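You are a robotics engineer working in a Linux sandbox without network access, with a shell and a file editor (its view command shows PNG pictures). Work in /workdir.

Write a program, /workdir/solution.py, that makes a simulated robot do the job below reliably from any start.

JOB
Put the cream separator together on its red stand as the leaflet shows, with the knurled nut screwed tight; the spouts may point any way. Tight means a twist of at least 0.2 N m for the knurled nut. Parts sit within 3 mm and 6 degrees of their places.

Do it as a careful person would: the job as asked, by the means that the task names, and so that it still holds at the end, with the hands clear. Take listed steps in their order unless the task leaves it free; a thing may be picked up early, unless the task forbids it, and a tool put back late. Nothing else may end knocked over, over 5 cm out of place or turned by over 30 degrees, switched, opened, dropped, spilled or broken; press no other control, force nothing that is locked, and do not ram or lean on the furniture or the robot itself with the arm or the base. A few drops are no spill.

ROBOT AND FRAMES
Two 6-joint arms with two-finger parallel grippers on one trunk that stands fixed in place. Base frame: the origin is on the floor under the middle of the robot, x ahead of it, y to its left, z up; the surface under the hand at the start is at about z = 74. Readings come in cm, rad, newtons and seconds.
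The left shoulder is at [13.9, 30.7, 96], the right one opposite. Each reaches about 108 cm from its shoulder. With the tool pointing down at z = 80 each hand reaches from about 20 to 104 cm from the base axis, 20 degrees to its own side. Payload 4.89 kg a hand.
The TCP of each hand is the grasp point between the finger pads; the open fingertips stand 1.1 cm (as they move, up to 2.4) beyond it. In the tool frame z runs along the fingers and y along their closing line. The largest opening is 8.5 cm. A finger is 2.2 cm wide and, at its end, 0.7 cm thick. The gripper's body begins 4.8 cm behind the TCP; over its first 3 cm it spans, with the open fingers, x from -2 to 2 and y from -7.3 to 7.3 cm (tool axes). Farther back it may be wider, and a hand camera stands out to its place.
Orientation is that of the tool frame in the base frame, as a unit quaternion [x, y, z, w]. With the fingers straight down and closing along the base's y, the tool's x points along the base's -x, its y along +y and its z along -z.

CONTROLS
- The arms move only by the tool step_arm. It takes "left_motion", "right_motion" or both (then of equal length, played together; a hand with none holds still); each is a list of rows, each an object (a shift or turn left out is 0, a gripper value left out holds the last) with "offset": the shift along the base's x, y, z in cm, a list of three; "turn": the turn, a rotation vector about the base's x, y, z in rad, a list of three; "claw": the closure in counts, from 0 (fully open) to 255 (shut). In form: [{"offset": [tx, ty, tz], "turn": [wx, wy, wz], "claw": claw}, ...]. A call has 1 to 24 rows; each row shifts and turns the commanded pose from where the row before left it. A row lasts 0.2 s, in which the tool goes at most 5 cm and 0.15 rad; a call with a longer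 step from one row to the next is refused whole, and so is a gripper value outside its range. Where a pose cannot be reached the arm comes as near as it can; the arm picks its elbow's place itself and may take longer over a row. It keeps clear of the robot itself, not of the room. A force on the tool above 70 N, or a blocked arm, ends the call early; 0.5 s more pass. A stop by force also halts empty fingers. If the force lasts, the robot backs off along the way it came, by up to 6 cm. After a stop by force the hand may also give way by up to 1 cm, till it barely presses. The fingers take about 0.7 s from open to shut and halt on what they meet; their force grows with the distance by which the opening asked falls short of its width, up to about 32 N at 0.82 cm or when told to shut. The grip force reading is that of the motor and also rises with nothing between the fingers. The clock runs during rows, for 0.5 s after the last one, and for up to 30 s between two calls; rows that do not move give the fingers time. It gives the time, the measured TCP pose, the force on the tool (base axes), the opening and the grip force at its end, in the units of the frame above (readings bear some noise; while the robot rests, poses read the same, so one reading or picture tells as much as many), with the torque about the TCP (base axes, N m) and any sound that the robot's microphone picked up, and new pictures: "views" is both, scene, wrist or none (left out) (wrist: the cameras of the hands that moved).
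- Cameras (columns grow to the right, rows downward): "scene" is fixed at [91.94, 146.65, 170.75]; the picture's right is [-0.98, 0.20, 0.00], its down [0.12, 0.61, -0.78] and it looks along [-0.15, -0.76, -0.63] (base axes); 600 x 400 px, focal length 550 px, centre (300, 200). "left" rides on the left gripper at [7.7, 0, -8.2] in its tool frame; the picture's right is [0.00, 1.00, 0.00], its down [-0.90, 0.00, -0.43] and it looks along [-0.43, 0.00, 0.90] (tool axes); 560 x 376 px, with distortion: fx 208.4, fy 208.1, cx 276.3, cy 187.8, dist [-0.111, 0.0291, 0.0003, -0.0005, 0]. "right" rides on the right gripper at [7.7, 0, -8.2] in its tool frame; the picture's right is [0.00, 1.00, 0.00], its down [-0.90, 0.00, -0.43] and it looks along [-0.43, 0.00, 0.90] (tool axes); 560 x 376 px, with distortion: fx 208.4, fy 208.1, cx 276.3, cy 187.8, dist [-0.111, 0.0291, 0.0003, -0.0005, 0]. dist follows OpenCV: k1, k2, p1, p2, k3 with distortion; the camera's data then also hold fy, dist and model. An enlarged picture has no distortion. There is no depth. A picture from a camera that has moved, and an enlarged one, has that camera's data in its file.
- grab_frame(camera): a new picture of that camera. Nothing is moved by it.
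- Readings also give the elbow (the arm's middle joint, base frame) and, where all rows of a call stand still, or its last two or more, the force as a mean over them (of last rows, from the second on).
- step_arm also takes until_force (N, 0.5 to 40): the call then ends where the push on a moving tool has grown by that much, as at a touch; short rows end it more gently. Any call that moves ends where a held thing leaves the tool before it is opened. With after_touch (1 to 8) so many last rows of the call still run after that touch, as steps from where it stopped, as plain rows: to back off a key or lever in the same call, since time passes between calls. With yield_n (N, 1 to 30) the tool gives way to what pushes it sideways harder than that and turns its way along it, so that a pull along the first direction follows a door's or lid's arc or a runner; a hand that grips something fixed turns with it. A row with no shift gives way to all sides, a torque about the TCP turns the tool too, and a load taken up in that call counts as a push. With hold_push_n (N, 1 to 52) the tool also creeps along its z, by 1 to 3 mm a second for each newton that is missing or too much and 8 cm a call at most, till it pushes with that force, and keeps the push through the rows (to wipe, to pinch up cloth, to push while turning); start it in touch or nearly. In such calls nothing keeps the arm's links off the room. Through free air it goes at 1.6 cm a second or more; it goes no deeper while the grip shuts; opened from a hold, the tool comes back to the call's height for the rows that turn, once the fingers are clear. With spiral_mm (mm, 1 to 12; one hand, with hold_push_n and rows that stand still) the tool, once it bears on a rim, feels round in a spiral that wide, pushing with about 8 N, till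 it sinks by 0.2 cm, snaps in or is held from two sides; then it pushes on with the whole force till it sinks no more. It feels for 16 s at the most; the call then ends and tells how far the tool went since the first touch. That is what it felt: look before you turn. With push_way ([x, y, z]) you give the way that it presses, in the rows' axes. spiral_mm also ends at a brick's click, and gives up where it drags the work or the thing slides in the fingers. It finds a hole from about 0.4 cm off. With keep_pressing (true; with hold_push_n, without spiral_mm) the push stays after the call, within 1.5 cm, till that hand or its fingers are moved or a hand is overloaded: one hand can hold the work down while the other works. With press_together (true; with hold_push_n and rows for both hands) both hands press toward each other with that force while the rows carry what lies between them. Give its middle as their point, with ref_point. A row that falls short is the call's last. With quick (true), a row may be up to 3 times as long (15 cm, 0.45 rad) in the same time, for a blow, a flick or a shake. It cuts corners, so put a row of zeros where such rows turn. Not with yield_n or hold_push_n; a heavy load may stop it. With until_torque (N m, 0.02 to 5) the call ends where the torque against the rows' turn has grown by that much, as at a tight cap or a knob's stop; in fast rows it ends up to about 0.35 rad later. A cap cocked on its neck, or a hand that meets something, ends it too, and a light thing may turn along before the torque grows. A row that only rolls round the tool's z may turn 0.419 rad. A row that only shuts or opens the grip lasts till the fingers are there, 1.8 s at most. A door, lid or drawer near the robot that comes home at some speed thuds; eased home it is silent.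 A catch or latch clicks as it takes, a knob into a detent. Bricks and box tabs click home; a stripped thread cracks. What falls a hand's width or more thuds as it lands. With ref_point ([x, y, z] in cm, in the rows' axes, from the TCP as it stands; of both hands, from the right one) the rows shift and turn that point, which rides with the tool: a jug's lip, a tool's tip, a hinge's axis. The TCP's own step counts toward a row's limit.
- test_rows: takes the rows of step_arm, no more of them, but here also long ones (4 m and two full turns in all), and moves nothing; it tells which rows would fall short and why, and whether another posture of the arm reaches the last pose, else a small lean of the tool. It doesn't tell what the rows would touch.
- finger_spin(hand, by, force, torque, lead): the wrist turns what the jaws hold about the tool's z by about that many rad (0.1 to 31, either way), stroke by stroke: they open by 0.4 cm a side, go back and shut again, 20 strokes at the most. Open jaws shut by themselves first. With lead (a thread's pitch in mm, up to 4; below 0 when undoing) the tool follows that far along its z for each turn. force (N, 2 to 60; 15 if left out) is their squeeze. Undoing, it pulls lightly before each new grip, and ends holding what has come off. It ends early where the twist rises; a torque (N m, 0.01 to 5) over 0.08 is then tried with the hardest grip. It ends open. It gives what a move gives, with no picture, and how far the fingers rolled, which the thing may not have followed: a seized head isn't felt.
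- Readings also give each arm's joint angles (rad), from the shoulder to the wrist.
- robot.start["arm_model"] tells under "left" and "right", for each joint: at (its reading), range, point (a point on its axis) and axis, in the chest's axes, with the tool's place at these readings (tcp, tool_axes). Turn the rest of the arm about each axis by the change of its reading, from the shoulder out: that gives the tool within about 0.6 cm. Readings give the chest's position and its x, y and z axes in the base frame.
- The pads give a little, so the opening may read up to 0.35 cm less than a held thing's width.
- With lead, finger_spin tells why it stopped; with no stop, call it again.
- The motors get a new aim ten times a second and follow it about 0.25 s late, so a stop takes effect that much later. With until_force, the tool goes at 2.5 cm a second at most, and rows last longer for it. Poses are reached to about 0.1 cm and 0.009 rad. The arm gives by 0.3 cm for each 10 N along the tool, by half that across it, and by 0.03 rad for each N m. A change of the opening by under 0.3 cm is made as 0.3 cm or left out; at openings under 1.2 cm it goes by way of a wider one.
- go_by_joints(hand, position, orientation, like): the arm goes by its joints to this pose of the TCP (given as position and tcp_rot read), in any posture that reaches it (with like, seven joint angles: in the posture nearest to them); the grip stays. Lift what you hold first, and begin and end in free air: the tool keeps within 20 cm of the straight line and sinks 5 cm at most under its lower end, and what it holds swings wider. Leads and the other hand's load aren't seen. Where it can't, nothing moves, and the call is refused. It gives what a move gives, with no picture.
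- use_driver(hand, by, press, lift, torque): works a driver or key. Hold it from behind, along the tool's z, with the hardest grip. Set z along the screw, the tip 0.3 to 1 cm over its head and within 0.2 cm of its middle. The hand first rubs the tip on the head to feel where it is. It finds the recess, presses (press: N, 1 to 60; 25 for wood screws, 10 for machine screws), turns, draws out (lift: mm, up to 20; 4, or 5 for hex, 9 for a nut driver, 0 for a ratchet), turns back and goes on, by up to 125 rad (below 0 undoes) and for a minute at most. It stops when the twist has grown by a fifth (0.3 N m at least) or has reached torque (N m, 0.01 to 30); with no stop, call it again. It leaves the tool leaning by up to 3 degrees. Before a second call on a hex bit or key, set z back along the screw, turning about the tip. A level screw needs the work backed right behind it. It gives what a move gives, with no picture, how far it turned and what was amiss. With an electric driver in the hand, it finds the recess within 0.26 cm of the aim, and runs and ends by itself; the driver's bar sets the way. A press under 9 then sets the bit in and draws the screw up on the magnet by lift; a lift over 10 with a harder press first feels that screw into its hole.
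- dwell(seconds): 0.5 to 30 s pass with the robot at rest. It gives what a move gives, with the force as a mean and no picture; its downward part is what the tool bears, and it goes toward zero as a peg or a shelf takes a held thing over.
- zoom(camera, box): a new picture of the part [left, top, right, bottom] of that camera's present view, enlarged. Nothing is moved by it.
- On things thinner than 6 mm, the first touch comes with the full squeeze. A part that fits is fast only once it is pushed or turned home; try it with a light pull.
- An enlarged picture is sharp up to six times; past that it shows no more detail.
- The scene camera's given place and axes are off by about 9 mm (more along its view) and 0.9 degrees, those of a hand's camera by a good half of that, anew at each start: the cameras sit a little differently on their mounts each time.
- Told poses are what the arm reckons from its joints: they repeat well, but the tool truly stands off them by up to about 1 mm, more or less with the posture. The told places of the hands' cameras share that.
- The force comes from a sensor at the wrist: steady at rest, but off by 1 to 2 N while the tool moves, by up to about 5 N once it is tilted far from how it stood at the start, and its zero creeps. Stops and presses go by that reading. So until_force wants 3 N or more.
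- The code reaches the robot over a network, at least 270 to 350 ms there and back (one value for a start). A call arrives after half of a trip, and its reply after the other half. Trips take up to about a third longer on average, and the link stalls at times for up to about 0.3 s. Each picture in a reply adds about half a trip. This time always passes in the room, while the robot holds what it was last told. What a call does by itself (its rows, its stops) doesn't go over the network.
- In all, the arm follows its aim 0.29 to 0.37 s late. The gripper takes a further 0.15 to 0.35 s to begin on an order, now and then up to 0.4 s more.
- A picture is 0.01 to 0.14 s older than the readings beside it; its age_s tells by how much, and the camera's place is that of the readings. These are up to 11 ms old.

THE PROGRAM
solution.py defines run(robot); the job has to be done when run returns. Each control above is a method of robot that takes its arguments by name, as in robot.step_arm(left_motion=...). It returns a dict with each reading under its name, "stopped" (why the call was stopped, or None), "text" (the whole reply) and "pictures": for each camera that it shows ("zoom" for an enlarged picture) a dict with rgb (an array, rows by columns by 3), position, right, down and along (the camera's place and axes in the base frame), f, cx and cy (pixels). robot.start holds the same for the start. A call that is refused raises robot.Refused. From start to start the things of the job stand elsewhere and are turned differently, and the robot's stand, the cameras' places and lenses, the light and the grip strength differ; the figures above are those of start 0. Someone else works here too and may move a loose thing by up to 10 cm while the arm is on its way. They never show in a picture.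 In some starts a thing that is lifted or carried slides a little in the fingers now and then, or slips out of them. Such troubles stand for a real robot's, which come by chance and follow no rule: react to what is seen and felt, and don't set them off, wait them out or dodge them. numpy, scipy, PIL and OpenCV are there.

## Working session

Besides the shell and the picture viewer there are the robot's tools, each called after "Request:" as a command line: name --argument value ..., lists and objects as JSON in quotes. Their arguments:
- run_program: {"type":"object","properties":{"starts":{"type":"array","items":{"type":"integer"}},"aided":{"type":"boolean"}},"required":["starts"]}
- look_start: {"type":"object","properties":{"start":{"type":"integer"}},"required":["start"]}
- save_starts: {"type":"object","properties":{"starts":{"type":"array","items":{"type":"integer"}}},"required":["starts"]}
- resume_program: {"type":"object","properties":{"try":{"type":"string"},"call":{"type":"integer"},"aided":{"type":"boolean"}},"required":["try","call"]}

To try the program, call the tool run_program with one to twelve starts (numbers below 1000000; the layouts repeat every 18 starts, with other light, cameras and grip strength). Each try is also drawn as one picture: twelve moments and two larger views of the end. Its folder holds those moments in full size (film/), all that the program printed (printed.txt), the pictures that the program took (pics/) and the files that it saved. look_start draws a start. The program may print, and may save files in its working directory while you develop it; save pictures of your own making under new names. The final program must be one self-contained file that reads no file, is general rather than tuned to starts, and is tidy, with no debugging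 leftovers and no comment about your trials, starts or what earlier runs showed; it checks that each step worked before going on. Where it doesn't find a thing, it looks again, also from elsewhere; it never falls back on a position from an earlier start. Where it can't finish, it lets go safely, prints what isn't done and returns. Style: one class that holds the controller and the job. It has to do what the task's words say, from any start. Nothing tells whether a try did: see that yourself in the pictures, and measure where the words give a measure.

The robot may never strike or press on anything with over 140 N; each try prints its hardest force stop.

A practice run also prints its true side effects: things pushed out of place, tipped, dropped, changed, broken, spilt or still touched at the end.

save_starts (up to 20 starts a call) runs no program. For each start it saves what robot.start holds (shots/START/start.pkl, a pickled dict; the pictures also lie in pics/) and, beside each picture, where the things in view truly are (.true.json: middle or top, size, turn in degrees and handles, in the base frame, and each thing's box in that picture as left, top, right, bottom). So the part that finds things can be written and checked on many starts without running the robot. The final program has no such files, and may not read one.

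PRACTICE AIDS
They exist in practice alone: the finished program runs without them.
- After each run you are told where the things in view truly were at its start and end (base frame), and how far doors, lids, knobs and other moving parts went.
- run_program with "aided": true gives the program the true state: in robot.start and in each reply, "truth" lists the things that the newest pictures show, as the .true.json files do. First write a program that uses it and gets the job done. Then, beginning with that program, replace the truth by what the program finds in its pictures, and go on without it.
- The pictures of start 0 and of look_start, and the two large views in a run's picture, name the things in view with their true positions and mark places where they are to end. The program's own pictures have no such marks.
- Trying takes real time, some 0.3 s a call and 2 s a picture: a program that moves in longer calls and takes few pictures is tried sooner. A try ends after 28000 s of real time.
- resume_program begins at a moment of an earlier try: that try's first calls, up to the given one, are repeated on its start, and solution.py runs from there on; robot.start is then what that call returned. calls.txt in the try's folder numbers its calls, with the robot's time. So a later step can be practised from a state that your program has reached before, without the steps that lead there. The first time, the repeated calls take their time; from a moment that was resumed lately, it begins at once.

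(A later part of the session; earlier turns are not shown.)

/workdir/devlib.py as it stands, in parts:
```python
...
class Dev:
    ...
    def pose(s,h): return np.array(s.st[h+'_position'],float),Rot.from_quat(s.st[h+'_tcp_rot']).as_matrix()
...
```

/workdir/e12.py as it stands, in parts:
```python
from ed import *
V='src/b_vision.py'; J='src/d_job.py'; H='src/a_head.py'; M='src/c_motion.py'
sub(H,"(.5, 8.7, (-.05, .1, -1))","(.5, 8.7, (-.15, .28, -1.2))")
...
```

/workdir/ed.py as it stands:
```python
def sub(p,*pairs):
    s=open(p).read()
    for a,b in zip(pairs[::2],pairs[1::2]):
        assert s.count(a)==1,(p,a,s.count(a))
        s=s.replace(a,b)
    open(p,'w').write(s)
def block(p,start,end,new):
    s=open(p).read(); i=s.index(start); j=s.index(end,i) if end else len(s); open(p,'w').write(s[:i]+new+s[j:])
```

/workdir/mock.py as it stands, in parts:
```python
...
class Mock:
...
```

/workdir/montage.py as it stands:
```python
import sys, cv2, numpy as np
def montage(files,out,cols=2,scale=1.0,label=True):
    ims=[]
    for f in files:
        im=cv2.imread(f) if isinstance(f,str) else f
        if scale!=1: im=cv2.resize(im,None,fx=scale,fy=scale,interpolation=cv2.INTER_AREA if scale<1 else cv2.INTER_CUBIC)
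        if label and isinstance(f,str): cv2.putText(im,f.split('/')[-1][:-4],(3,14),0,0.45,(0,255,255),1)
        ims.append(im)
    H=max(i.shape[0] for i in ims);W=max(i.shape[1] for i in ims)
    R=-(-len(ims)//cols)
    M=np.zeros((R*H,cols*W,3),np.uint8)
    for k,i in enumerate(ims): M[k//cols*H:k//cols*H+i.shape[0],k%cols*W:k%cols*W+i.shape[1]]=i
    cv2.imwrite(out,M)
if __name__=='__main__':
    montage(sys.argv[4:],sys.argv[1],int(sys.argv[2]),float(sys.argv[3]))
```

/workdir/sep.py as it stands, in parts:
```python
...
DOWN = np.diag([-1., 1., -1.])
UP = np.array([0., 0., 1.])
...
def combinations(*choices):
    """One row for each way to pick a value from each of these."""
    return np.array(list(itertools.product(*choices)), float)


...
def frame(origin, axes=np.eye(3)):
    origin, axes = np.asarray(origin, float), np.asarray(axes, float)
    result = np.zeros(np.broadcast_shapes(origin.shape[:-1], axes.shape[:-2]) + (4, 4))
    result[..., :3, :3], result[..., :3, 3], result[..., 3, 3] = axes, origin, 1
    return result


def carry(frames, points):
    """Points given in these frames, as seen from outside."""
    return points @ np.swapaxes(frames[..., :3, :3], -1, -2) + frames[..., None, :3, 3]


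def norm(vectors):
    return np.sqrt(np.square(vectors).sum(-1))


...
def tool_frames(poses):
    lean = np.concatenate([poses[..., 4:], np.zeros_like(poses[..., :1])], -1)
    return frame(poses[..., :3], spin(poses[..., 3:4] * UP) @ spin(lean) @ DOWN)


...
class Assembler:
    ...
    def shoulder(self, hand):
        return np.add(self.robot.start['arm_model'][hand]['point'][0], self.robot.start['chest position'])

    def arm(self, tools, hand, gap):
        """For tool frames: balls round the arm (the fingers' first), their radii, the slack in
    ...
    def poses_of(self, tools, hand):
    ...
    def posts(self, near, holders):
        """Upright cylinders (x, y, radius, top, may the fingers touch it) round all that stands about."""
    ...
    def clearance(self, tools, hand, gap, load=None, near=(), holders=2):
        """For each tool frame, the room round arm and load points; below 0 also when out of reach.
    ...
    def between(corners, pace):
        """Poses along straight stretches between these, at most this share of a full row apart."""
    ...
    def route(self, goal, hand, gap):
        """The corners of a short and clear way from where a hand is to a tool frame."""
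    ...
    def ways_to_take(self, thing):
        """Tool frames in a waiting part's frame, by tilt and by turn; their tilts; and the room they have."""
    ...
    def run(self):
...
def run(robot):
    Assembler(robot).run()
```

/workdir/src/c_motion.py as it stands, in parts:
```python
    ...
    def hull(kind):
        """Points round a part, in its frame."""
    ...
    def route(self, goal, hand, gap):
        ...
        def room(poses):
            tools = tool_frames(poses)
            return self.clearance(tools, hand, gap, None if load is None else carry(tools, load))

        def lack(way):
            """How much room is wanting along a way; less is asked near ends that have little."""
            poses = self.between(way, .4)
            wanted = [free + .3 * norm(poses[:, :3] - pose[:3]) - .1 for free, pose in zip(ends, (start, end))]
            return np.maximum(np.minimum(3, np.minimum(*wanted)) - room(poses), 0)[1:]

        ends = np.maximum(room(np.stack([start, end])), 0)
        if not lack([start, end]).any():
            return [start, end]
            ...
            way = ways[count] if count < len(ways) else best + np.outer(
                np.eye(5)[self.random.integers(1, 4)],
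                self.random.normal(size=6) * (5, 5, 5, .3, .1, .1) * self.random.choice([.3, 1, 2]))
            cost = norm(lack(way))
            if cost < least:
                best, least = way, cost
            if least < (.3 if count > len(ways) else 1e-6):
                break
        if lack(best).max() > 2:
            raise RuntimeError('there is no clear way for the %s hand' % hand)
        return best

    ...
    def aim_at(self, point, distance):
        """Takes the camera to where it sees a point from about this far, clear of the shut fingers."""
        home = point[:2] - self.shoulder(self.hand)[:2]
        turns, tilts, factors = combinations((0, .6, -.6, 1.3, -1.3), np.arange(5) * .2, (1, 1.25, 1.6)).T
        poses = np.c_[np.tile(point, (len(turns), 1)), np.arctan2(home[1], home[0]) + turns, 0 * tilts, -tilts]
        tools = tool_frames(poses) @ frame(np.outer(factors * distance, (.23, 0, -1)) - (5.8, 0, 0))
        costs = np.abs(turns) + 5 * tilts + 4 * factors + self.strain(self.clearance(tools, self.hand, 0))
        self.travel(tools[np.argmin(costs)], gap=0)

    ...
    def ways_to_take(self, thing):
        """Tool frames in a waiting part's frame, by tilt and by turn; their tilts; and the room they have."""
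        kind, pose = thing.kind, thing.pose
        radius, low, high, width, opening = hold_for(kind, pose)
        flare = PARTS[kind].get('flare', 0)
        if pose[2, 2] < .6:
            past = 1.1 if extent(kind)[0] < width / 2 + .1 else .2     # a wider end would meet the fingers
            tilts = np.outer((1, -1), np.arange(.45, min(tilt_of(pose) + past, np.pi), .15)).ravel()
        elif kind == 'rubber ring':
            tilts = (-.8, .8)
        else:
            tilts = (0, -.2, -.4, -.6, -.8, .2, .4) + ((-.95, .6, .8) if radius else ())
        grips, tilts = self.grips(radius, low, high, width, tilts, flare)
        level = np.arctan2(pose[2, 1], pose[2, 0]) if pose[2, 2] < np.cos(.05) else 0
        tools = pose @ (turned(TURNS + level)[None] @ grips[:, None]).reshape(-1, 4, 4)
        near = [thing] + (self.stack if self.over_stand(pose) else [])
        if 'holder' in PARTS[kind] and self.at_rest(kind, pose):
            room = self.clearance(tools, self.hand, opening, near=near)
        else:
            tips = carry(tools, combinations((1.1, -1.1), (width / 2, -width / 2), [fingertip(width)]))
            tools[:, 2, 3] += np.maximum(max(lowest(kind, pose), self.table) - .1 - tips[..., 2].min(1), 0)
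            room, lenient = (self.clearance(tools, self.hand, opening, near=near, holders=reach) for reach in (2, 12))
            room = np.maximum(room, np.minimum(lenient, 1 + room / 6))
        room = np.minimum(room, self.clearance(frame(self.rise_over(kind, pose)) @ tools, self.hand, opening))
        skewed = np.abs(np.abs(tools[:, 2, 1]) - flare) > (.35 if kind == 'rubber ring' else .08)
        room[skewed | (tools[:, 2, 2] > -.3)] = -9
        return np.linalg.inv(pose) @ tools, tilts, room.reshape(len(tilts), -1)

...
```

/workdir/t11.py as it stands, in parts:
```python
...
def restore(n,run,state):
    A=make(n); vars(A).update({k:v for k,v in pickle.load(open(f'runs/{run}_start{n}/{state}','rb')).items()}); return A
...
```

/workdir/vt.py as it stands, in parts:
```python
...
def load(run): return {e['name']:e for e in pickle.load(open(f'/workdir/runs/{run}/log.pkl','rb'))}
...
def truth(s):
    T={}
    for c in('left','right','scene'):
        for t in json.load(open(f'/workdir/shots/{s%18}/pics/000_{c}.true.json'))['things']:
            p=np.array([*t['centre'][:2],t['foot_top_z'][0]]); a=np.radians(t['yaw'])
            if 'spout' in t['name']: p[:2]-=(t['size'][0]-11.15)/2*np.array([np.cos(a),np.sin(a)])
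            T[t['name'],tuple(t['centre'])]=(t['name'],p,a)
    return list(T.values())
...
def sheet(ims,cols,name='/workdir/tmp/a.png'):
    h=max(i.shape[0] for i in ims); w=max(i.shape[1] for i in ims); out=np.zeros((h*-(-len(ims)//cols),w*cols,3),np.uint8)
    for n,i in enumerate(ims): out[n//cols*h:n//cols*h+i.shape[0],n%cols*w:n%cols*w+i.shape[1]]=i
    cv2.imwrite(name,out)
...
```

View /workdir/runs/031_start4/film.png

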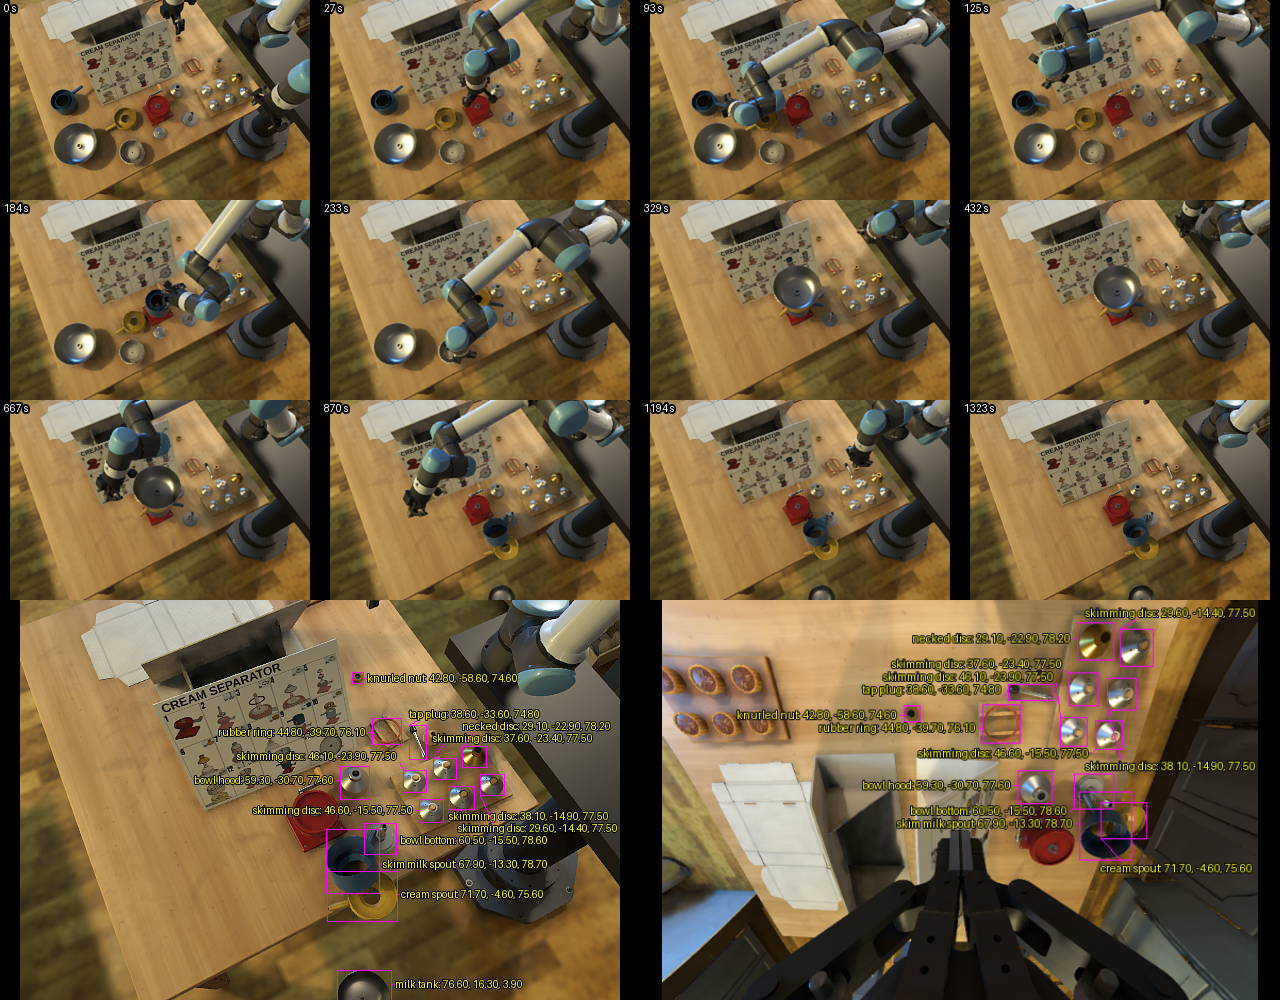

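```bash
cd /workdir && sed -n '360,372p' runs/031_start4/calls.txt | cut -c1-400; ls runs/031_start4 runs/031_start4/film; ls runs/031_start4/pics | sed -n '1,400p' | tr '\n' ' ' | cut -c1-3000
```

```text
360 842.0 s grab_frame
361 842.5 s zoom
362 845.7 s step_arm
363 846.0 s grab_frame
364 846.6 s zoom
365 848.7 s step_arm
366 849.1 s grab_frame
367 849.6 s zoom
368 861.4 s step_arm
369 861.8 s grab_frame
370 862.4 s zoom
371 869.7 s step_arm
372 870.1 s grab_frame
runs/031_start4:
calls.txt
f018_stand.png
f027_skimmilks.png
f029_tapplug.png
f040_tapplug.png
f047_skimmilks.png
f057_skimmilks.png
f060_skimmilks.png
f066_skimmilks.png
f072_skimmilks.png
f075_creamspou.png
f077_creamspou.png
f083_creamspou.png
f088_creamspou.png
f090_floatcham.png
f096_floatcham.png
f101_floatcham.png
f103_float.png
f110_float.png
f115_float.png
f117_milktank.png
f123_milktank.png
f129_milktank.png
f131_tapplug.png
fallen.pkl
film
film.png
first.pkl
fits.pkl
log.txt
pics
printed.txt
seen.pkl
solution.py
state024_skimmilkspout.pkl
state027_swing.pkl
state072_creamspout.pkl
state088_floatchamber.pkl
state101_float.pkl
state115_milktank.pkl
state129_tapplug.pkl
state165_suspects.pkl
state174_fallen.pkl
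state174_grip.pkl
state198_suspects.pkl
state207_fallen.pkl
state207_grip.pkl
state231_suspects.pkl
state240_fallen.pkl
state240_grip.pkl
state264_suspects.pkl
state273_fallen.pkl
state273_grip.pkl
state297_suspects.pkl
state307_fallen.pkl
state316_fallen.pkl
state325_fallen.pkl
state325_grip.pkl
state349_suspects.pkl
state358_fallen.pkl
state367_fallen.pkl
state376_fallen.pkl
state415_suspects.pkl
state424_fallen.pkl
state424_grip.pkl
state448_suspects.pkl
state457_fallen.pkl
state457_grip.pkl
state481_suspects.pkl
state490_fallen.pkl
state490_grip.pkl
state514_suspects.pkl
state523_fallen.pkl
state523_grip.pkl
state547_suspects.pkl
state556_fallen.pkl
state565_fallen.pkl
state574_fallen.pkl
state574_grip.pkl
state576_end.pkl

runs/031_start4/film:
00_0s.png
01_27s.png
02_93s.png
03_125s.png
04_184s.png
05_233s.png
06_329s.png
07_432s.png
08_667s.png
09_870s.png
10_1194s.png
11_1323s.png
000_left.json 000_left.png 000_right.json 000_right.png 000_scene.json 000_scene.png 004_right.json 004_right.png 005_zoom.json 005_zoom.png 007_right.json 007_right.png 008_zoom.json 008_zoom.png 011_right.json 011_right.png 012_zoom.json 012_zoom.png 014_zoom.json 014_zoom.png 017_zoom.json 017_zoom.png 019_zoom.json 019_zoom.png 022_zoom.json 022_zoom.png 025_right.json 025_right.png 026_zoom.json 026_zoom.png 028_right.json 028_right.png 029_zoom.json 029_zoom.png 032_right.json 032_right.png 033_zoom.json 033_zoom.png 036_zoom.json 036_zoom.png 051_zoom.json 051_zoom.png 059_right.json 059_right.png 060_zoom.json 060_zoom.png 072_right.json 072_right.png 073_zoom.json 073_zoom.png 077_zoom.json 077_zoom.png 085_zoom.json 085_zoom.png 092_zoom.json 092_zoom.png 094_right.json 094_right.png 095_zoom.json 095_zoom.png 098_zoom.json 098_zoom.png 105_zoom.json 105_zoom.png 110_zoom.json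 110_zoom.png 113_zoom.json 113_zoom.png 120_zoom.json 120_zoom.png 126_zoom.json 126_zoom.png 128_zoom.json 128_zoom.png 136_zoom.json 136_zoom.png 142_zoom.json 142_zoom.png 144_zoom.json 144_zoom.png 151_zoom.json 151_zoom.png 158_zoom.json 158_zoom.png 160_zoom.json 160_zoom.png 174_right.json 174_right.png 175_zoom.json 175_zoom.png 177_right.json 177_right.png 178_zoom.json 178_zoom.png 180_right.json 180_right.png 181_zoom.json 181_zoom.png 183_right.json 183_right.png 184_zoom.json 184_zoom.png 186_right.json 186_right.png 187_zoom.json 187_zoom.png 190_right.json 190_right.png 191_zoom.json 191_zoom.png 193_right.json 193_right.png 194_zoom.json 194_zoom.png 196_right.json 196_right.png 197_zoom.json 197_zoom.png 200_right.json 200_right.png 201_zoom.json 201_zoom.png 203_right.json 203_right.png 204_zoom.json 204_zoom.png 206_right.json 206_right.png 207_zoom.json 207_zoom.png 209_right.json 209_right.png 210_zoom.json 210_zoom.png 212_right.json 212_right.png 213_zoom.json 213_zoom.png 215_right.json 215_right.png 216_zoom.json 216_zoom.png 219_right.json 219_right.png 220_zoom.json 220_zoom.png 222_right.json 222_right.png 223_zoom.json 223_zoom.png 225_right.json 225_right.png 226_zoom.json 226_zoom.png 228_right.json 228_right.png 229_zoom.json 229_zoom.png 231_right.json 231_right.png 232_zoom.json 232_zoom.png 235_right.json 235_right.png 236_zoom.json 236_zoom.png 238_right.json 238_right.png 239_zoom.json 239_zoom.png 241_right.json 241_right.png 242_zoom.json 242_zoom.png 244_right.json 244_right.png 245_zoom.json 245_zoom.png 247_right.json 247_right.png 248_zoom.json 248_zoom.png 250_right.json 250_right.png 251_zoom.json 251_zoom.png 253_right.json 253_right.png 254_zoom.json 254_zoom.png 257_right.json 257_right.png 258_zoom.json 258_zoom.png 260_right.json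 260_right.png 261_zoom.json 261_zoom.png 263_right.json 263_right.png 264_zoom.json 264_zoom.png 266_right.json 266_right.png 267_zoom.json 267_zoom.png 270_right.json 270_right.png 271_zoom.json 271_zoom.png 273_right.json 273_right.png 274_zoom.json 274_zoom.png 276_right.json 276_right.
```

```bash
cd /workdir && cat > t50.py <<'E'
from t11 import *
A=restore(4,'031','state367_fallen.pkl')
def tool_at(n):
    j=json.load(open(f'runs/031_start4/pics/{n:03d}_right.json')); 
    cam=frame(j['position'],np.array([j['right'],j['down'],j['along']]).T)
    st=A.robot.start; p=st['pictures']['right']; c0=frame(p['position'],np.array([p['right'],p['down'],p['along']]).T); t0=frame(st['right_position'],Rotation.from_quat(st['right_tcp_rot']).as_matrix())
    return cam@np.linalg.inv(c0)@t0
print(os.popen('ls runs/031_start4/pics | grep -E "^3[67]"').read().split())
T0,T1=tool_at(366),tool_at(369)
A.state=dict(A.state); 
def setT(h,T): A.state[h+'_position']=T[:3,3]; A.state[h+'_tcp_rot']=Rotation.from_matrix(T[:3,:3]).as_quat(); A.state[h+'_finger_gap']=0
setT('right',T0); setT('left',frame(A.shoulder('left')+(42,7,19),DOWN))
print(A.poses_of(np.stack([T0,T1]),'right')); print(A.clearance(np.stack([T0,T1]),'right',0))
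way=A.route(T1,'right',0); print(np.array(way)); P=A.between(way,1); T=tool_frames(P); r=A.clearance(T,'right',0); b,rad,sl,_=A.arm(T,'right',0)
for p,x,s in zip(P,r,sl): print(p,round(x,1),round(s,1))
print(A.posts((),2)[-30:])
E
python3 t50.py
```

```text
['360_zoom.json', '360_zoom.png', '362_right.json', '362_right.png', '363_zoom.json', '363_zoom.png', '365_right.json', '365_right.png', '366_zoom.json', '366_zoom.png', '369_right.json', '369_right.png', '370_zoom.json', '370_zoom.png', '372_right.json', '372_right.png', '373_zoom.json', '373_zoom.png', '375_right.json', '375_right.png', '376_zoom.json', '376_zoom.png', '378_right.json', '378_right.png', '379_zoom.json', '379_zoom.png']Traceback (most recent call last):
  File "/workdir/t50.py", line 9, in <module>
    T0,T1=tool_at(366),tool_at(369)
          ~~~~~~~^^^^^
  File "/workdir/t50.py", line 4, in tool_at
    j=json.load(open(f'runs/031_start4/pics/{n:03d}_right.json'));
                ~~~~^^^^^^^^^^^^^^^^^^^^^^^^^^^^^^^^^^^^^^^^^^^^
FileNotFoundError: [Errno 2] No such file or directory: 'runs/031_start4/pics/366_right.json'
```

```bash
cd /workdir && sed -i 's/tool_at(366)/tool_at(365)/' t50.py && python3 t50.py; python3 montage.py tmp/a.png 3 1 runs/031_start4/pics/365_right.png runs/031_start4/pics/369_right.png runs/031_start4/pics/372_right.png runs/031_start4/film/09_870s.png
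```

```text
['360_zoom.json', '360_zoom.png', '362_right.json', '362_right.png', '363_zoom.json', '363_zoom.png', '365_right.json', '365_right.png', '366_zoom.json', '366_zoom.png', '369_right.json', '369_right.png', '370_zoom.json', '370_zoom.png', '372_right.json', '372_right.png', '373_zoom.json', '373_zoom.png', '375_right.json', '375_right.png', '376_zoom.json', '376_zoom.png', '378_right.json', '378_right.png', '379_zoom.json', '379_zoom.png']
[[ 42.9  -38.64  94.06   0.09   0.     0.  ]
 [ 37.47 -33.05  96.01   0.28   0.     0.  ]]
[11.42 16.36]
[[ 42.9  -38.64  94.06   0.09   0.     0.  ]
 [ 37.47 -33.05  96.01   0.28   0.     0.  ]]
[ 42.9  -38.64  94.06   0.09   0.     0.  ] 11.4 12.6
[ 40.18 -35.84  95.04   0.18   0.     0.  ] 15.2 10.1
[ 37.47 -33.05  96.01   0.28   0.     0.  ] 16.4 7.9
[[ 72.49 -26.     3.71 102.93   0.  ]
 [ 29.12 -22.95   2.9   76.69   0.  ]
 [ 29.12 -22.95   0.8   80.04   0.  ]
 [ 59.27 -30.65   3.6   77.69   0.  ]
 [ 59.27 -30.65   1.12  81.19   0.  ]
 [ 44.85 -39.78   3.8   76.29   0.  ]
 [ 44.85 -39.78   0.    76.29   0.  ]
 [ 37.58 -23.47   2.9   76.69   0.  ]
 [ 37.58 -23.47   0.8   78.49   0.  ]
 [ 42.86 -58.58   1.5   75.19   0.  ]
 [ 42.86 -58.58   0.    75.19   0.  ]
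 [ 46.05 -23.96   2.9   76.69   0.  ]
 [ 46.05 -23.96   0.8   78.49   0.  ]
 [ 38.04 -15.01   2.9   76.69   0.  ]
 [ 38.04 -15.01   0.8   78.49   0.  ]
 [ 46.49 -15.51   2.9   76.69   0.  ]
 [ 46.49 -15.51   0.8   78.49   0.  ]
 [ 60.39 -15.52   3.9   75.09   0.  ]
 [ 60.39 -15.52   0.8   83.29   0.  ]
 [ 29.56 -14.49   2.9   76.69   0.  ]
 [ 29.56 -14.49   0.8   78.49   0.  ]
 [ 74.15 -33.51   1.4   84.49   0.  ]
 [ 72.15 -33.4    1.4   84.49   0.  ]
 [ 70.15 -33.28   1.4   84.49   0.  ]
 [ 68.16 -33.17   1.4   84.49   0.  ]
 [ 66.16 -33.06   1.4   84.49   0.  ]
 [ 64.16 -32.95   1.4   84.49   0.  ]
 [ 64.05 -34.95   1.4   84.49   0.  ]
 [ 63.94 -36.94   1.4   84.49   0.  ]
 [ 72.57 -25.91   8.5   75.49   0.  ]]
```

```bash
cd /workdir && cat > t50.py <<'E'
from t11 import *
A=restore(4,'031','state367_fallen.pkl')
F={f[0]:f for f in pickle.load(open('runs/031_start4/fallen.pkl','rb'))}
T0,T1=F[367][3][-1]['boxes'][0][0],F[376][3][0]['boxes'][0][0]
A.state=dict(A.state); 
def setT(h,T): A.state[h+'_position']=T[:3,3]; A.state[h+'_tcp_rot']=Rotation.from_matrix(T[:3,:3]).as_quat(); A.state[h+'_finger_gap']=0
setT('right',T0); setT('left',frame(A.shoulder('left')+(42,7,19),DOWN))
if __name__=='__main__':
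  print(A.poses_of(np.stack([T0,T1]),'right')); print(A.clearance(np.stack([T0,T1]),'right',0))
  way=A.route(T1,'right',0); print(np.array(way)); P=A.between(way,1); T=tool_frames(P); r=A.clearance(T,'right',0); b,rad,sl,_=A.arm(T,'right',0)
  for p,x,s,bb in zip(P,r,sl,b): print(p,round(x,1),round(s,1),'elbow',bb[20])
  sheet([v['rgb'][:,:,::-1] for v in F[367][3]+F[376][3]],3)
E
python3 t50.py
```

```text
[[107.28 -39.45  99.5    0.03   0.01  -0.6 ]
 [109.4  -24.57  91.44   0.17  -0.    -0.8 ]]
[ 8.91 -1.25]
[[107.28 -39.45  99.5    0.03   0.01  -0.6 ]
 [109.23 -40.77  96.39   0.1   -0.02  -0.66]
 [107.66 -30.82  95.68   0.35   0.04  -0.68]
 [110.81 -27.52  89.66   0.22   0.01  -0.81]
 [109.4  -24.57  91.44   0.17  -0.    -0.8 ]]
[107.28 -39.45  99.5    0.03   0.01  -0.6 ] 8.9 0.2 elbow [ 44.83 -47.07 112.48]
[109.23 -40.77  96.39   0.1   -0.02  -0.66] 4.3 0.0 elbow [ 45.78 -47.96 109.69]
[108.71 -37.45  96.16   0.18  -0.    -0.67] 4.3 0.5 elbow [ 45.46 -47.22 110.86]
[108.19 -34.14  95.92   0.26   0.02  -0.67] 4.5 0.8 elbow [ 45.34 -46.49 111.41]
[107.66 -30.82  95.68   0.35   0.04  -0.68] 4.1 0.9 elbow [ 45.38 -45.75 111.51]
[109.24 -29.17  92.67   0.28   0.02  -0.75] 1.5 0.8 elbow [ 46.39 -44.63 108.94]
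[110.81 -27.52  89.66   0.22   0.01  -0.81] 1.0 0.2 elbow [ 47.51 -43.38 104.96]
[109.4  -24.57  91.44   0.17  -0.    -0.8 ] -1.2 0.9 elbow [ 46.84 -41.41 107.73]
```

View /workdir/tmp/a.png

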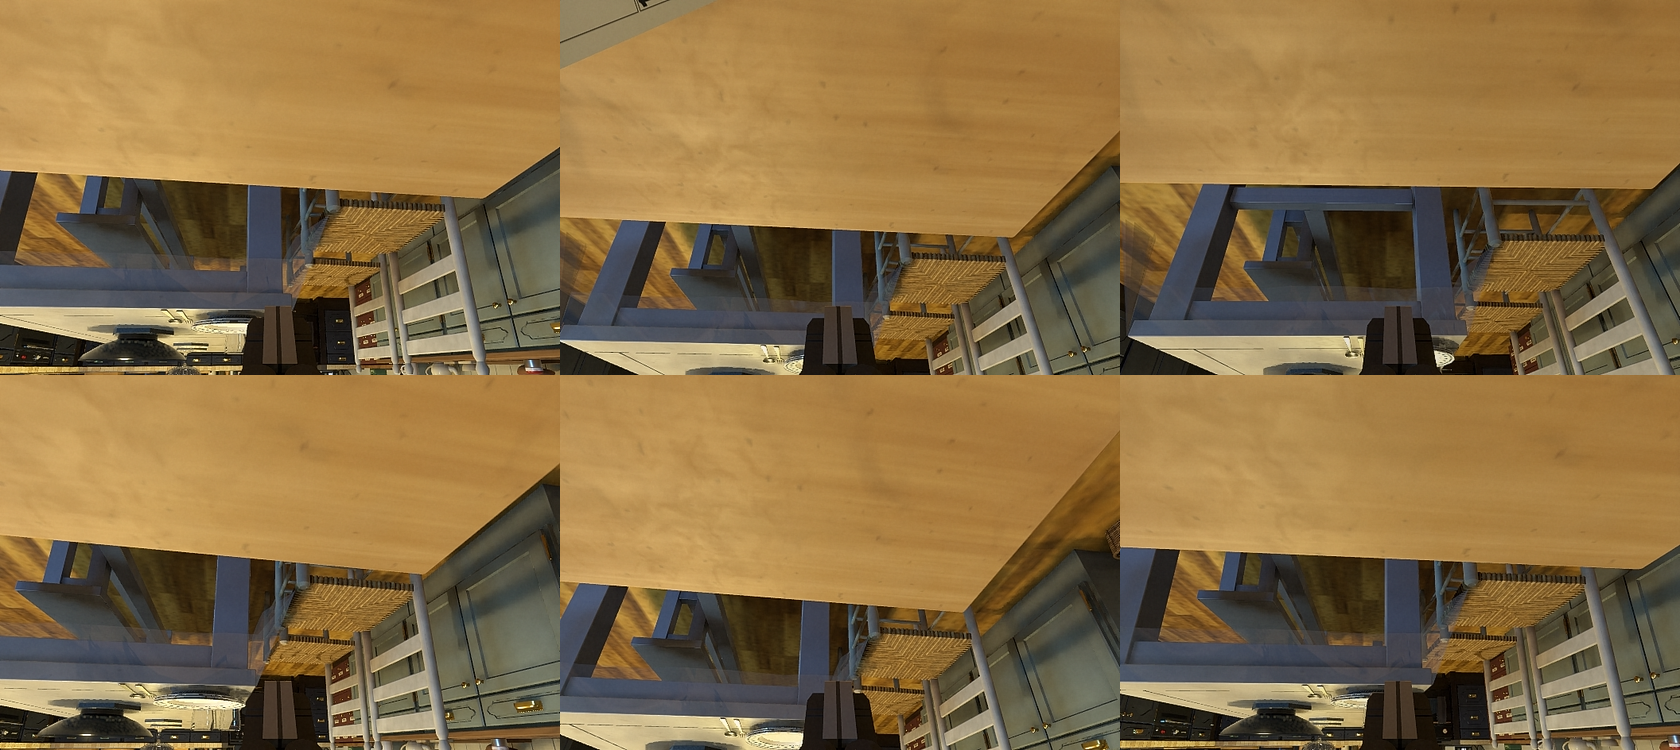

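```bash
cd /workdir && cat > tmp/e.py <<'E'
import sys; sys.path.insert(0,'/workdir')
from ed import *
sub('src/c_motion.py',
"""            wanted = [free + .3 * norm(poses[:, :3] - pose[:3]) - .1 for free, pose in zip(ends, (start, end))]
            return np.maximum(np.minimum(3, np.minimum(*wanted)) - room(poses), 0)[1:]

        ends = np.maximum(room(np.stack([start, end])), 0)
""","""            wanted = [max(free, 0) + .3 * norm(poses[:, :3] - pose[:3]) - .1 for free, pose in zip(ends, (start, end))]
            return np.maximum(np.minimum(3, np.minimum(*wanted)) - room(poses), 0)[1:]

        if self.clearance(goal[None], hand, gap, near=self.stack + self.waiting)[0] < 0:
            raise RuntimeError('there is no room for the %s arm where it should go' % hand)
        ends = room(np.stack([start, end]))
""",
"""        if lack(best).max() > 2:
""","""        if lack(best).max() > 2 or room(self.between(best, .4)).min() < min(*ends, .8) - .5:
""",
"""        turns, tilts, factors = combinations((0, .6, -.6, 1.3, -1.3), np.arange(5) * .2, (1, 1.25, 1.6)).T
""","""        turns, tilts, factors = combinations((0, .6, -.6, 1.3, -1.3), np.arange(6) * .2, (1, 1.25, 1.6, 2, 2.6)).T
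""")
E
python3 tmp/e.py
cat > t51.py <<'E'
from mock import *
class M2(M):
    def route(s,goal,hand,gap):
        g=s.clearance(goal[None],hand,gap,near=s.stack+s.waiting)[0]
        try: w=super().route(goal,hand,gap)
        except RuntimeError as e: print('   RAISE',e,g,len(s.stack),goal[:3,3]); raise
        load = carry(s.held.grip, s.hull(s.held.kind)) if s.held and hand == s.hand else None
        T=tool_frames(s.between(w,.4)); r=s.clearance(T,hand,gap,None if load is None else carry(T,load))
        s.gs.append((round(g,1),len(s.stack))); s.ws.append((round(r.min()-(min(r[0],r[-1],.8)-.5),1),round(r.min(),1),len(s.stack))); return w
for n in map(int,sys.argv[1:]):
    r=Mock(n); A=M2(r); r.A=A; A.B=n in(3,4,7); A.T=truth(n); A.note=[]; A.j=(n%3-1)*2; r.width=0; A.gs=[]; A.ws=[]
    A.run(); print(n,f't={r.t:.0f}',[tuple(map(float,x)) for x in sorted(A.gs)[:3]],[tuple(map(float,x)) for x in sorted(A.ws)[:3]],flush=True)
E
(python3 t51.py 0 1 2 3 5 6 8 9 10 > tmp/o1.txt 2>&1 &) ; python3 t51.py 4 7 11 12 13 14 15 16 17 > tmp/o2.txt 2>&1; sleep 20; cat tmp/o1.txt tmp/o2.txt | grep -v "put together"
```

```text
0 t=582 [(1.6, 14.0), (3.9, 1.0), (4.3, 9.0)] [(1.0, 1.3, 9.0), (1.3, 1.6, 14.0), (1.3, 1.6, 14.0)]
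1 t=587 [(0.9, 14.0), (4.0, 1.0), (4.1, 2.0)] [(0.6, 0.9, 14.0), (0.6, 0.9, 14.0), (1.2, 1.5, 0.0)]
2 t=584 [(2.5, 14.0), (4.0, 1.0), (5.0, 0.0)] [(1.4, 1.7, 9.0), (1.6, 1.9, 0.0), (2.1, 2.4, 14.0)]
3 t=671 [(2.3, 14.0), (2.4, 11.0), (3.0, 9.0)] [(0.5, -0.2, 9.0), (0.9, 1.2, 11.0), (1.2, 1.5, 14.0)]
5 t=575 [(3.6, 14.0), (3.9, 9.0), (4.1, 1.0)] [(0.6, 0.9, 9.0), (1.2, 1.5, 12.0), (2.2, 2.5, 1.0)]
6 t=580 [(2.3, 14.0), (4.0, 1.0), (4.0, 2.0)] [(1.2, 1.5, 12.0), (1.2, 1.5, 14.0), (2.0, 2.3, 14.0)]
8 t=575 [(1.0, 14.0), (4.1, 1.0), (4.2, 2.0)] [(0.7, 1.0, 14.0), (0.7, 1.0, 14.0), (1.7, 2.0, 9.0)]
9 t=588 [(1.0, 14.0), (3.8, 9.0), (4.1, 1.0)] [(0.5, 0.3, 9.0), (0.6, 0.9, 14.0), (0.6, 0.9, 14.0)]
10 t=584 [(1.5, 14.0), (3.0, 2.0), (4.2, 1.0)] [(1.0, 1.3, 14.0), (1.0, 1.3, 14.0), (2.2, 2.5, 1.0)]
4 t=669 [(2.2, 14.0), (2.6, 11.0), (2.9, 11.0)] [(0.5, -9.0, 2.0), (0.5, 0.4, 9.0), (0.5, 0.6, 0.0)]
7 t=655 [(2.5, 11.0), (2.6, 11.0), (3.1, 1.0)] [(0.5, -9.2, 2.0), (0.9, 1.2, 11.0), (1.8, 2.1, 11.0)]
11 t=594 [(1.6, 14.0), (3.9, 1.0), (4.2, 9.0)] [(0.5, 0.7, 0.0), (0.9, 1.2, 14.0), (0.9, 1.2, 14.0)]
12 t=590 [(1.6, 14.0), (2.8, 9.0), (3.9, 2.0)] [(0.5, -0.9, 9.0), (0.7, 1.0, 0.0), (1.2, 1.5, 14.0)]
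13 t=590 [(1.3, 14.0), (4.0, 1.0), (4.2, 9.0)] [(0.6, 0.9, 14.0), (0.6, 0.9, 14.0), (1.3, 1.6, 9.0)]
14 t=583 [(2.2, 14.0), (3.9, 1.0), (4.9, 9.0)] [(1.2, 1.5, 1.0), (1.4, 1.7, 14.0), (1.4, 1.7, 14.0)]
15 t=582 [(2.2, 14.0), (3.4, 9.0), (4.0, 1.0)] [(0.5, -0.1, 9.0), (1.4, 1.7, 0.0), (1.8, 2.1, 14.0)]
16 t=578 [(3.7, 2.0), (4.0, 1.0), (4.0, 9.0)] [(1.2, 1.5, 9.0), (2.2, 2.5, 1.0), (2.2, 2.5, 2.0)]
17 t=583 [(0.6, 14.0), (4.0, 1.0), (4.4, 2.0)] [(0.5, 0.6, 14.0), (0.5, 0.6, 14.0), (1.4, 1.7, 9.0)]
```

```bash
cd /workdir && cat > t52.py <<'E'
from t11 import *
import glob
for n in (4,7):
    f=sorted(glob.glob(f'runs/031_start{n}/state*_grip.pkl'))[0]
    A=restore(n,'031',os.path.basename(f)); A.state=dict(A.state)
    def setT(h,T): A.state[h+'_position']=T[:3,3]; A.state[h+'_tcp_rot']=Rotation.from_matrix(T[:3,:3]).as_quat(); A.state[h+'_finger_gap']=0
    setT('left',frame(A.shoulder('left')+(42,7,19),DOWN))
    plug=[t for t in A.waiting if t.kind=='tap plug'][0]
    print(n,plug.pose[:3,3],plug.pose[:3,2],A.ways_to_take(plug)[2].max(), A.holders)
    A.waiting=[plug]; g,t,r=A.ways_to_take(plug); print(np.c_[t,r.max(1)].T)
E
python3 t52.py
```

```text
4 [ 39.37 -28.8   74.54] [-0.15 -0.99  0.04] -1.6208525241354408 [(np.float64(29.12404711017909), np.float64(-22.951580041629946), 1, np.float64(79.18584313199851)), (np.float64(44.84565373800175), np.float64(-39.7820570679955), 6, np.float64(75.98584313199851)), (np.float64(37.57623249541333), np.float64(-23.466054342807354), 1, np.float64(79.18584313199851)), (np.float64(46.047055240848216), np.float64(-23.961058843215955), 1, np.float64(79.18584313199851)), (np.float64(34.930127047437104), np.float64(-33.019077127639115), 2.2, np.float64(76.88584313199851)), (np.float64(38.03946661276828), np.float64(-15.005888026777603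), 1, np.float64(79.18584313199851)), (np.float64(46.490339797339495), np.float64(-15.511968930119343), 1, np.float64(79.18584313199851)), (np.float64(29.56253997215022), np.float64(-14.487454690818302), 1, np.float64(79.18584313199851))]
[[ 0.45  0.6   0.75  0.9   1.05  1.2   1.35  1.5   1.65  1.8   1.95  2.1   2.25  2.4   2.55 -0.45 -0.6  -0.75 -0.9  -1.05 -1.2  -1.35 -1.5  -1.65 -1.8  -1.95 -2.1  -2.25 -2.4  -2.55]
 [-1.73 -1.66 -1.62 -1.63 -1.67 -1.75 -1.86 -2.   -1.91 -1.78 -1.69 -1.64 -1.62 -1.64 -2.45 -3.2  -1.66 -1.62 -1.63 -1.67 -1.75 -1.86 -2.   -1.91 -1.78 -1.69 -1.64 -1.62 -1.64 -1.7 ]]
7 [ 36.37 -26.65  74.55] [-1.   -0.08  0.04] -0.7710352786473675 [(np.float64(26.606893215952844), np.float64(-21.7300880425968), 1, np.float64(79.19595237579165)), (np.float64(45.949609323357144), np.float64(-36.64611535533308), 6, np.float64(75.99595237579165)), (np.float64(35.05206847978043), np.float64(-21.71140296638985), 1, np.float64(79.19595237579165)), (np.float64(31.92431280688823), np.float64(-31.324279188704292), 2.2, np.float64(76.89595237579165)), (np.float64(35.01722402483171), np.float64(-13.245386321703354), 1, np.float64(79.19595237579165)), (np.float64(43.52171441845001), np.float64(-13.220682871222994), 1, np.float64(79.19595237579165)), (np.float64(43.58643512452767), np.float64(-21.69498794372306), 1, np.float64(79.19595237579165)), (np.float64(26.55482061453163), np.float64(-13.249563330622998), 1, np.float64(79.19595237579165))]
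[[ 0.45  0.6   0.75  0.9   1.05  1.2   1.35  1.5   1.65  1.8   1.95  2.1   2.25  2.4   2.55 -0.45 -0.6  -0.75 -0.9  -1.05 -1.2  -1.35 -1.5  -1.65 -1.8  -1.95 -2.1  -2.25 -2.4  -2.55]
 [-9.   -9.   -9.   -9.   -9.   -9.   -9.   -9.   -9.   -9.   -9.   -9.   -9.   -9.   -9.   -9.   -9.   -9.   -9.   -9.   -9.   -9.   -9.    0.97  1.01  1.03  1.    0.96  0.92  0.23]]
```

```bash
cd /workdir && cat > t53.py <<'E'
from t11 import *
import glob
for n in (4,7):
    f=sorted(glob.glob(f'runs/031_start{n}/state*_grip.pkl'))[0]
    A=restore(n,'031',os.path.basename(f)); A.state=dict(A.state)
    def setT(h,T): A.state[h+'_position']=T[:3,3]; A.state[h+'_tcp_rot']=Rotation.from_matrix(T[:3,:3]).as_quat(); A.state[h+'_finger_gap']=0
    setT('left',frame(A.shoulder('left')+(42,7,19),DOWN))
    plug=[t for t in A.waiting if t.kind=='tap plug'][0]; A.waiting=[plug]
    g,t,r=A.ways_to_take(plug); T=(plug.pose@g).reshape(len(t),24,4,4)
    for i in range(0,15):
      for j in range(24):
        if abs(T[i,j,2,1])<.08 and T[i,j,2,2]<-.3:
            x=T[i,j][None]; b,rad,sl,y=A.arm(x,'right',4)
            print(n,round(t[i],2),j,A.poses_of(x,'right')[0],'slack %.1f'%sl[0],'room %.1f'%r[i,j],*[A.clearance(x,'right',4,near=[plug],holders=h).round(1) for h in (2,12)],A.clearance(frame(5.8*UP)@x,'right',4).round(1))
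E
python3 t53.py
```

```text
4 0.45 12 [ 37.77 -39.    76.    -1.73  -0.     1.08] slack 5.0 room -1.7 [-1.7] [-1.7] [3.8]
4 0.6 12 [ 37.78 -38.96  76.22  -1.73  -0.     0.93] slack 4.1 room -1.7 [-1.7] [-1.7] [3.9]
4 0.75 12 [ 37.79 -38.86  76.38  -1.73  -0.     0.78] slack 3.3 room -1.6 [-1.6] [-1.6] [3.9]
4 0.9 12 [ 37.82 -38.7   76.49  -1.73  -0.     0.63] slack 2.5 room -1.6 [-1.6] [-1.6] [3.9]
4 1.05 12 [ 37.85 -38.49  76.54  -1.73  -0.     0.48] slack 2.0 room -1.7 [-1.7] [-1.7] [3.8]
4 1.2 12 [ 37.89 -38.23  76.53  -1.73  -0.     0.33] slack 1.8 room -1.7 [-1.7] [-1.7] [3.7]
4 1.35 12 [ 37.94 -37.93  76.47  -1.73  -0.     0.18] slack 2.1 room -1.9 [-1.9] [-1.9] [3.6]
4 1.5 12 [ 37.99 -37.6   76.34  -1.73  -0.     0.03] slack 2.8 room -2.0 [-2.] [-2.] [3.4]
4 1.65 12 [ 38.02 -37.43  76.43  -1.73  -0.    -0.12] slack 4.1 room -1.9 [-1.9] [-1.9] [3.5]
4 1.8 12 [ 38.02 -37.4   76.52  -1.73  -0.    -0.27] slack 5.4 room -1.8 [-1.8] [-1.8] [3.6]
4 1.95 12 [ 38.03 -37.35  76.55  -1.73  -0.    -0.42] slack 6.8 room -1.7 [-1.7] [-1.7] [3.8]
4 2.1 12 [ 38.04 -37.28  76.52  -1.73  -0.    -0.57] slack 8.2 room -1.6 [-1.6] [-1.6] [3.8]
4 2.25 12 [ 38.06 -37.19  76.43  -1.73  -0.    -0.72] slack 9.6 room -1.6 [-1.6] [-1.6] [2.6]
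4 2.4 12 [ 38.07 -37.09  76.29  -1.73  -0.    -0.87] slack 8.0 room -1.6 [-1.6] [-1.6] [0.7]
4 2.55 12 [ 38.09 -36.96  76.09  -1.73  -0.    -1.02] slack 5.5 room -2.5 [-2.5] [-2.5] [-0.5]
7 0.45 12 [ 26.08 -27.49  76.01   3.22  -0.     1.08] slack -24.7 room -33.7 [-33.7] [-33.7] [-33.7]
7 0.6 12 [ 26.12 -27.49  76.23  -3.06  -0.     0.93] slack -26.0 room -35.0 [-35.] [-35.] [-35.]
7 0.75 12 [ 26.23 -27.48  76.4   -3.06  -0.     0.78] slack -25.4 room -34.4 [-34.4] [-34.4] [-34.4]
7 0.9 12 [ 26.38 -27.47  76.5   -3.06  -0.     0.63] slack -22.0 room -31.0 [-31.] [-31.] [-30.9]
7 1.05 12 [ 26.59 -27.45  76.55  -3.06  -0.     0.48] slack -19.1 room -28.1 [-28.1] [-28.1] [-25.4]
7 1.2 12 [ 26.85 -27.43  76.54  -3.06  -0.     0.33] slack -15.6 room -24.6 [-24.6] [-24.6] [-20.]
7 1.35 12 [ 27.15 -27.4   76.48  -3.06  -0.     0.18] slack -10.2 room -19.2 [-19.2] [-19.2] [-14.6]
7 1.5 12 [ 27.49 -27.38  76.35  -3.06  -0.     0.03] slack -5.0 room -14.0 [-14.] [-14.] [-12.3]
7 1.65 12 [ 27.66 -27.36  76.44  -3.06  -0.    -0.12] slack -3.4 room -12.4 [-12.4] [-12.4] [-12.4]
7 1.8 12 [ 27.69 -27.36  76.53  -3.06  -0.    -0.27] slack -3.4 room -12.4 [-12.4] [-12.4] [-12.4]
7 1.95 12 [ 27.74 -27.35  76.56  -3.06  -0.    -0.42] slack -3.5 room -12.5 [-12.5] [-12.5] [-12.5]
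7 2.1 12 [ 27.81 -27.35  76.53  -3.06  -0.    -0.57] slack -3.5 room -12.5 [-12.5] [-12.5] [-12.5]
7 2.25 12 [ 27.9  -27.34  76.44  -3.06  -0.    -0.72] slack -3.6 room -12.6 [-12.6] [-12.6] [-12.6]
7 2.4 12 [ 28.01 -27.33  76.3   -3.06  -0.    -0.87] slack -3.6 room -12.6 [-12.6] [-12.6] [-12.6]
7 2.55 12 [ 28.13 -27.32  76.1   -3.06  -0.    -1.02] slack -3.7 room -12.7 [-12.7] [-12.7] [-12.7]
```

```bash
cd /workdir && cat > tmp/e.py <<'E'
import sys; sys.path.insert(0,'/workdir')
from ed import *
sub('src/c_motion.py',"for reach in (2, 12))","for reach in (2, 99))")
E
python3 tmp/e.py; python3 t52.py | cut -c1-100; ./build.sh final; awk 'length>120' solution.py; python3 -m pyflakes solution.py 2>/dev/null; grep -n "open(\|pickle\|truth" solution.py; cp -r src src_v3; cp solution.py final_v3.py
```

```text
4 [ 39.37 -28.8   74.54] [-0.15 -0.99  0.04] -0.15799615956358593 [(np.float64(29.12404711017909), n
[[ 0.45  0.6   0.75  0.9   1.05  1.2   1.35  1.5   1.65  1.8   1.95  2.1   2.25  2.4   2.55 -0.45 -0
 [ 0.4   0.72  0.73  0.73  0.72  0.71  0.69  0.67  0.68  0.7   0.72 -0.21 -0.54 -0.62 -2.45 -3.2  -1
7 [ 36.37 -26.65  74.55] [-1.   -0.08  0.04] -0.7710352786473675 [(np.float64(26.606893215952844), n
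[[ 0.45  0.6   0.75  0.9   1.05  1.2   1.35  1.5   1.65  1.8   1.95  2.1   2.25  2.4   2.55 -0.45 -0
 [-9.   -9.   -9.   -9.   -9.   -9.   -9.   -9.   -9.   -9.   -9.   -9.   -9.   -9.   -9.   -9.   -9
```

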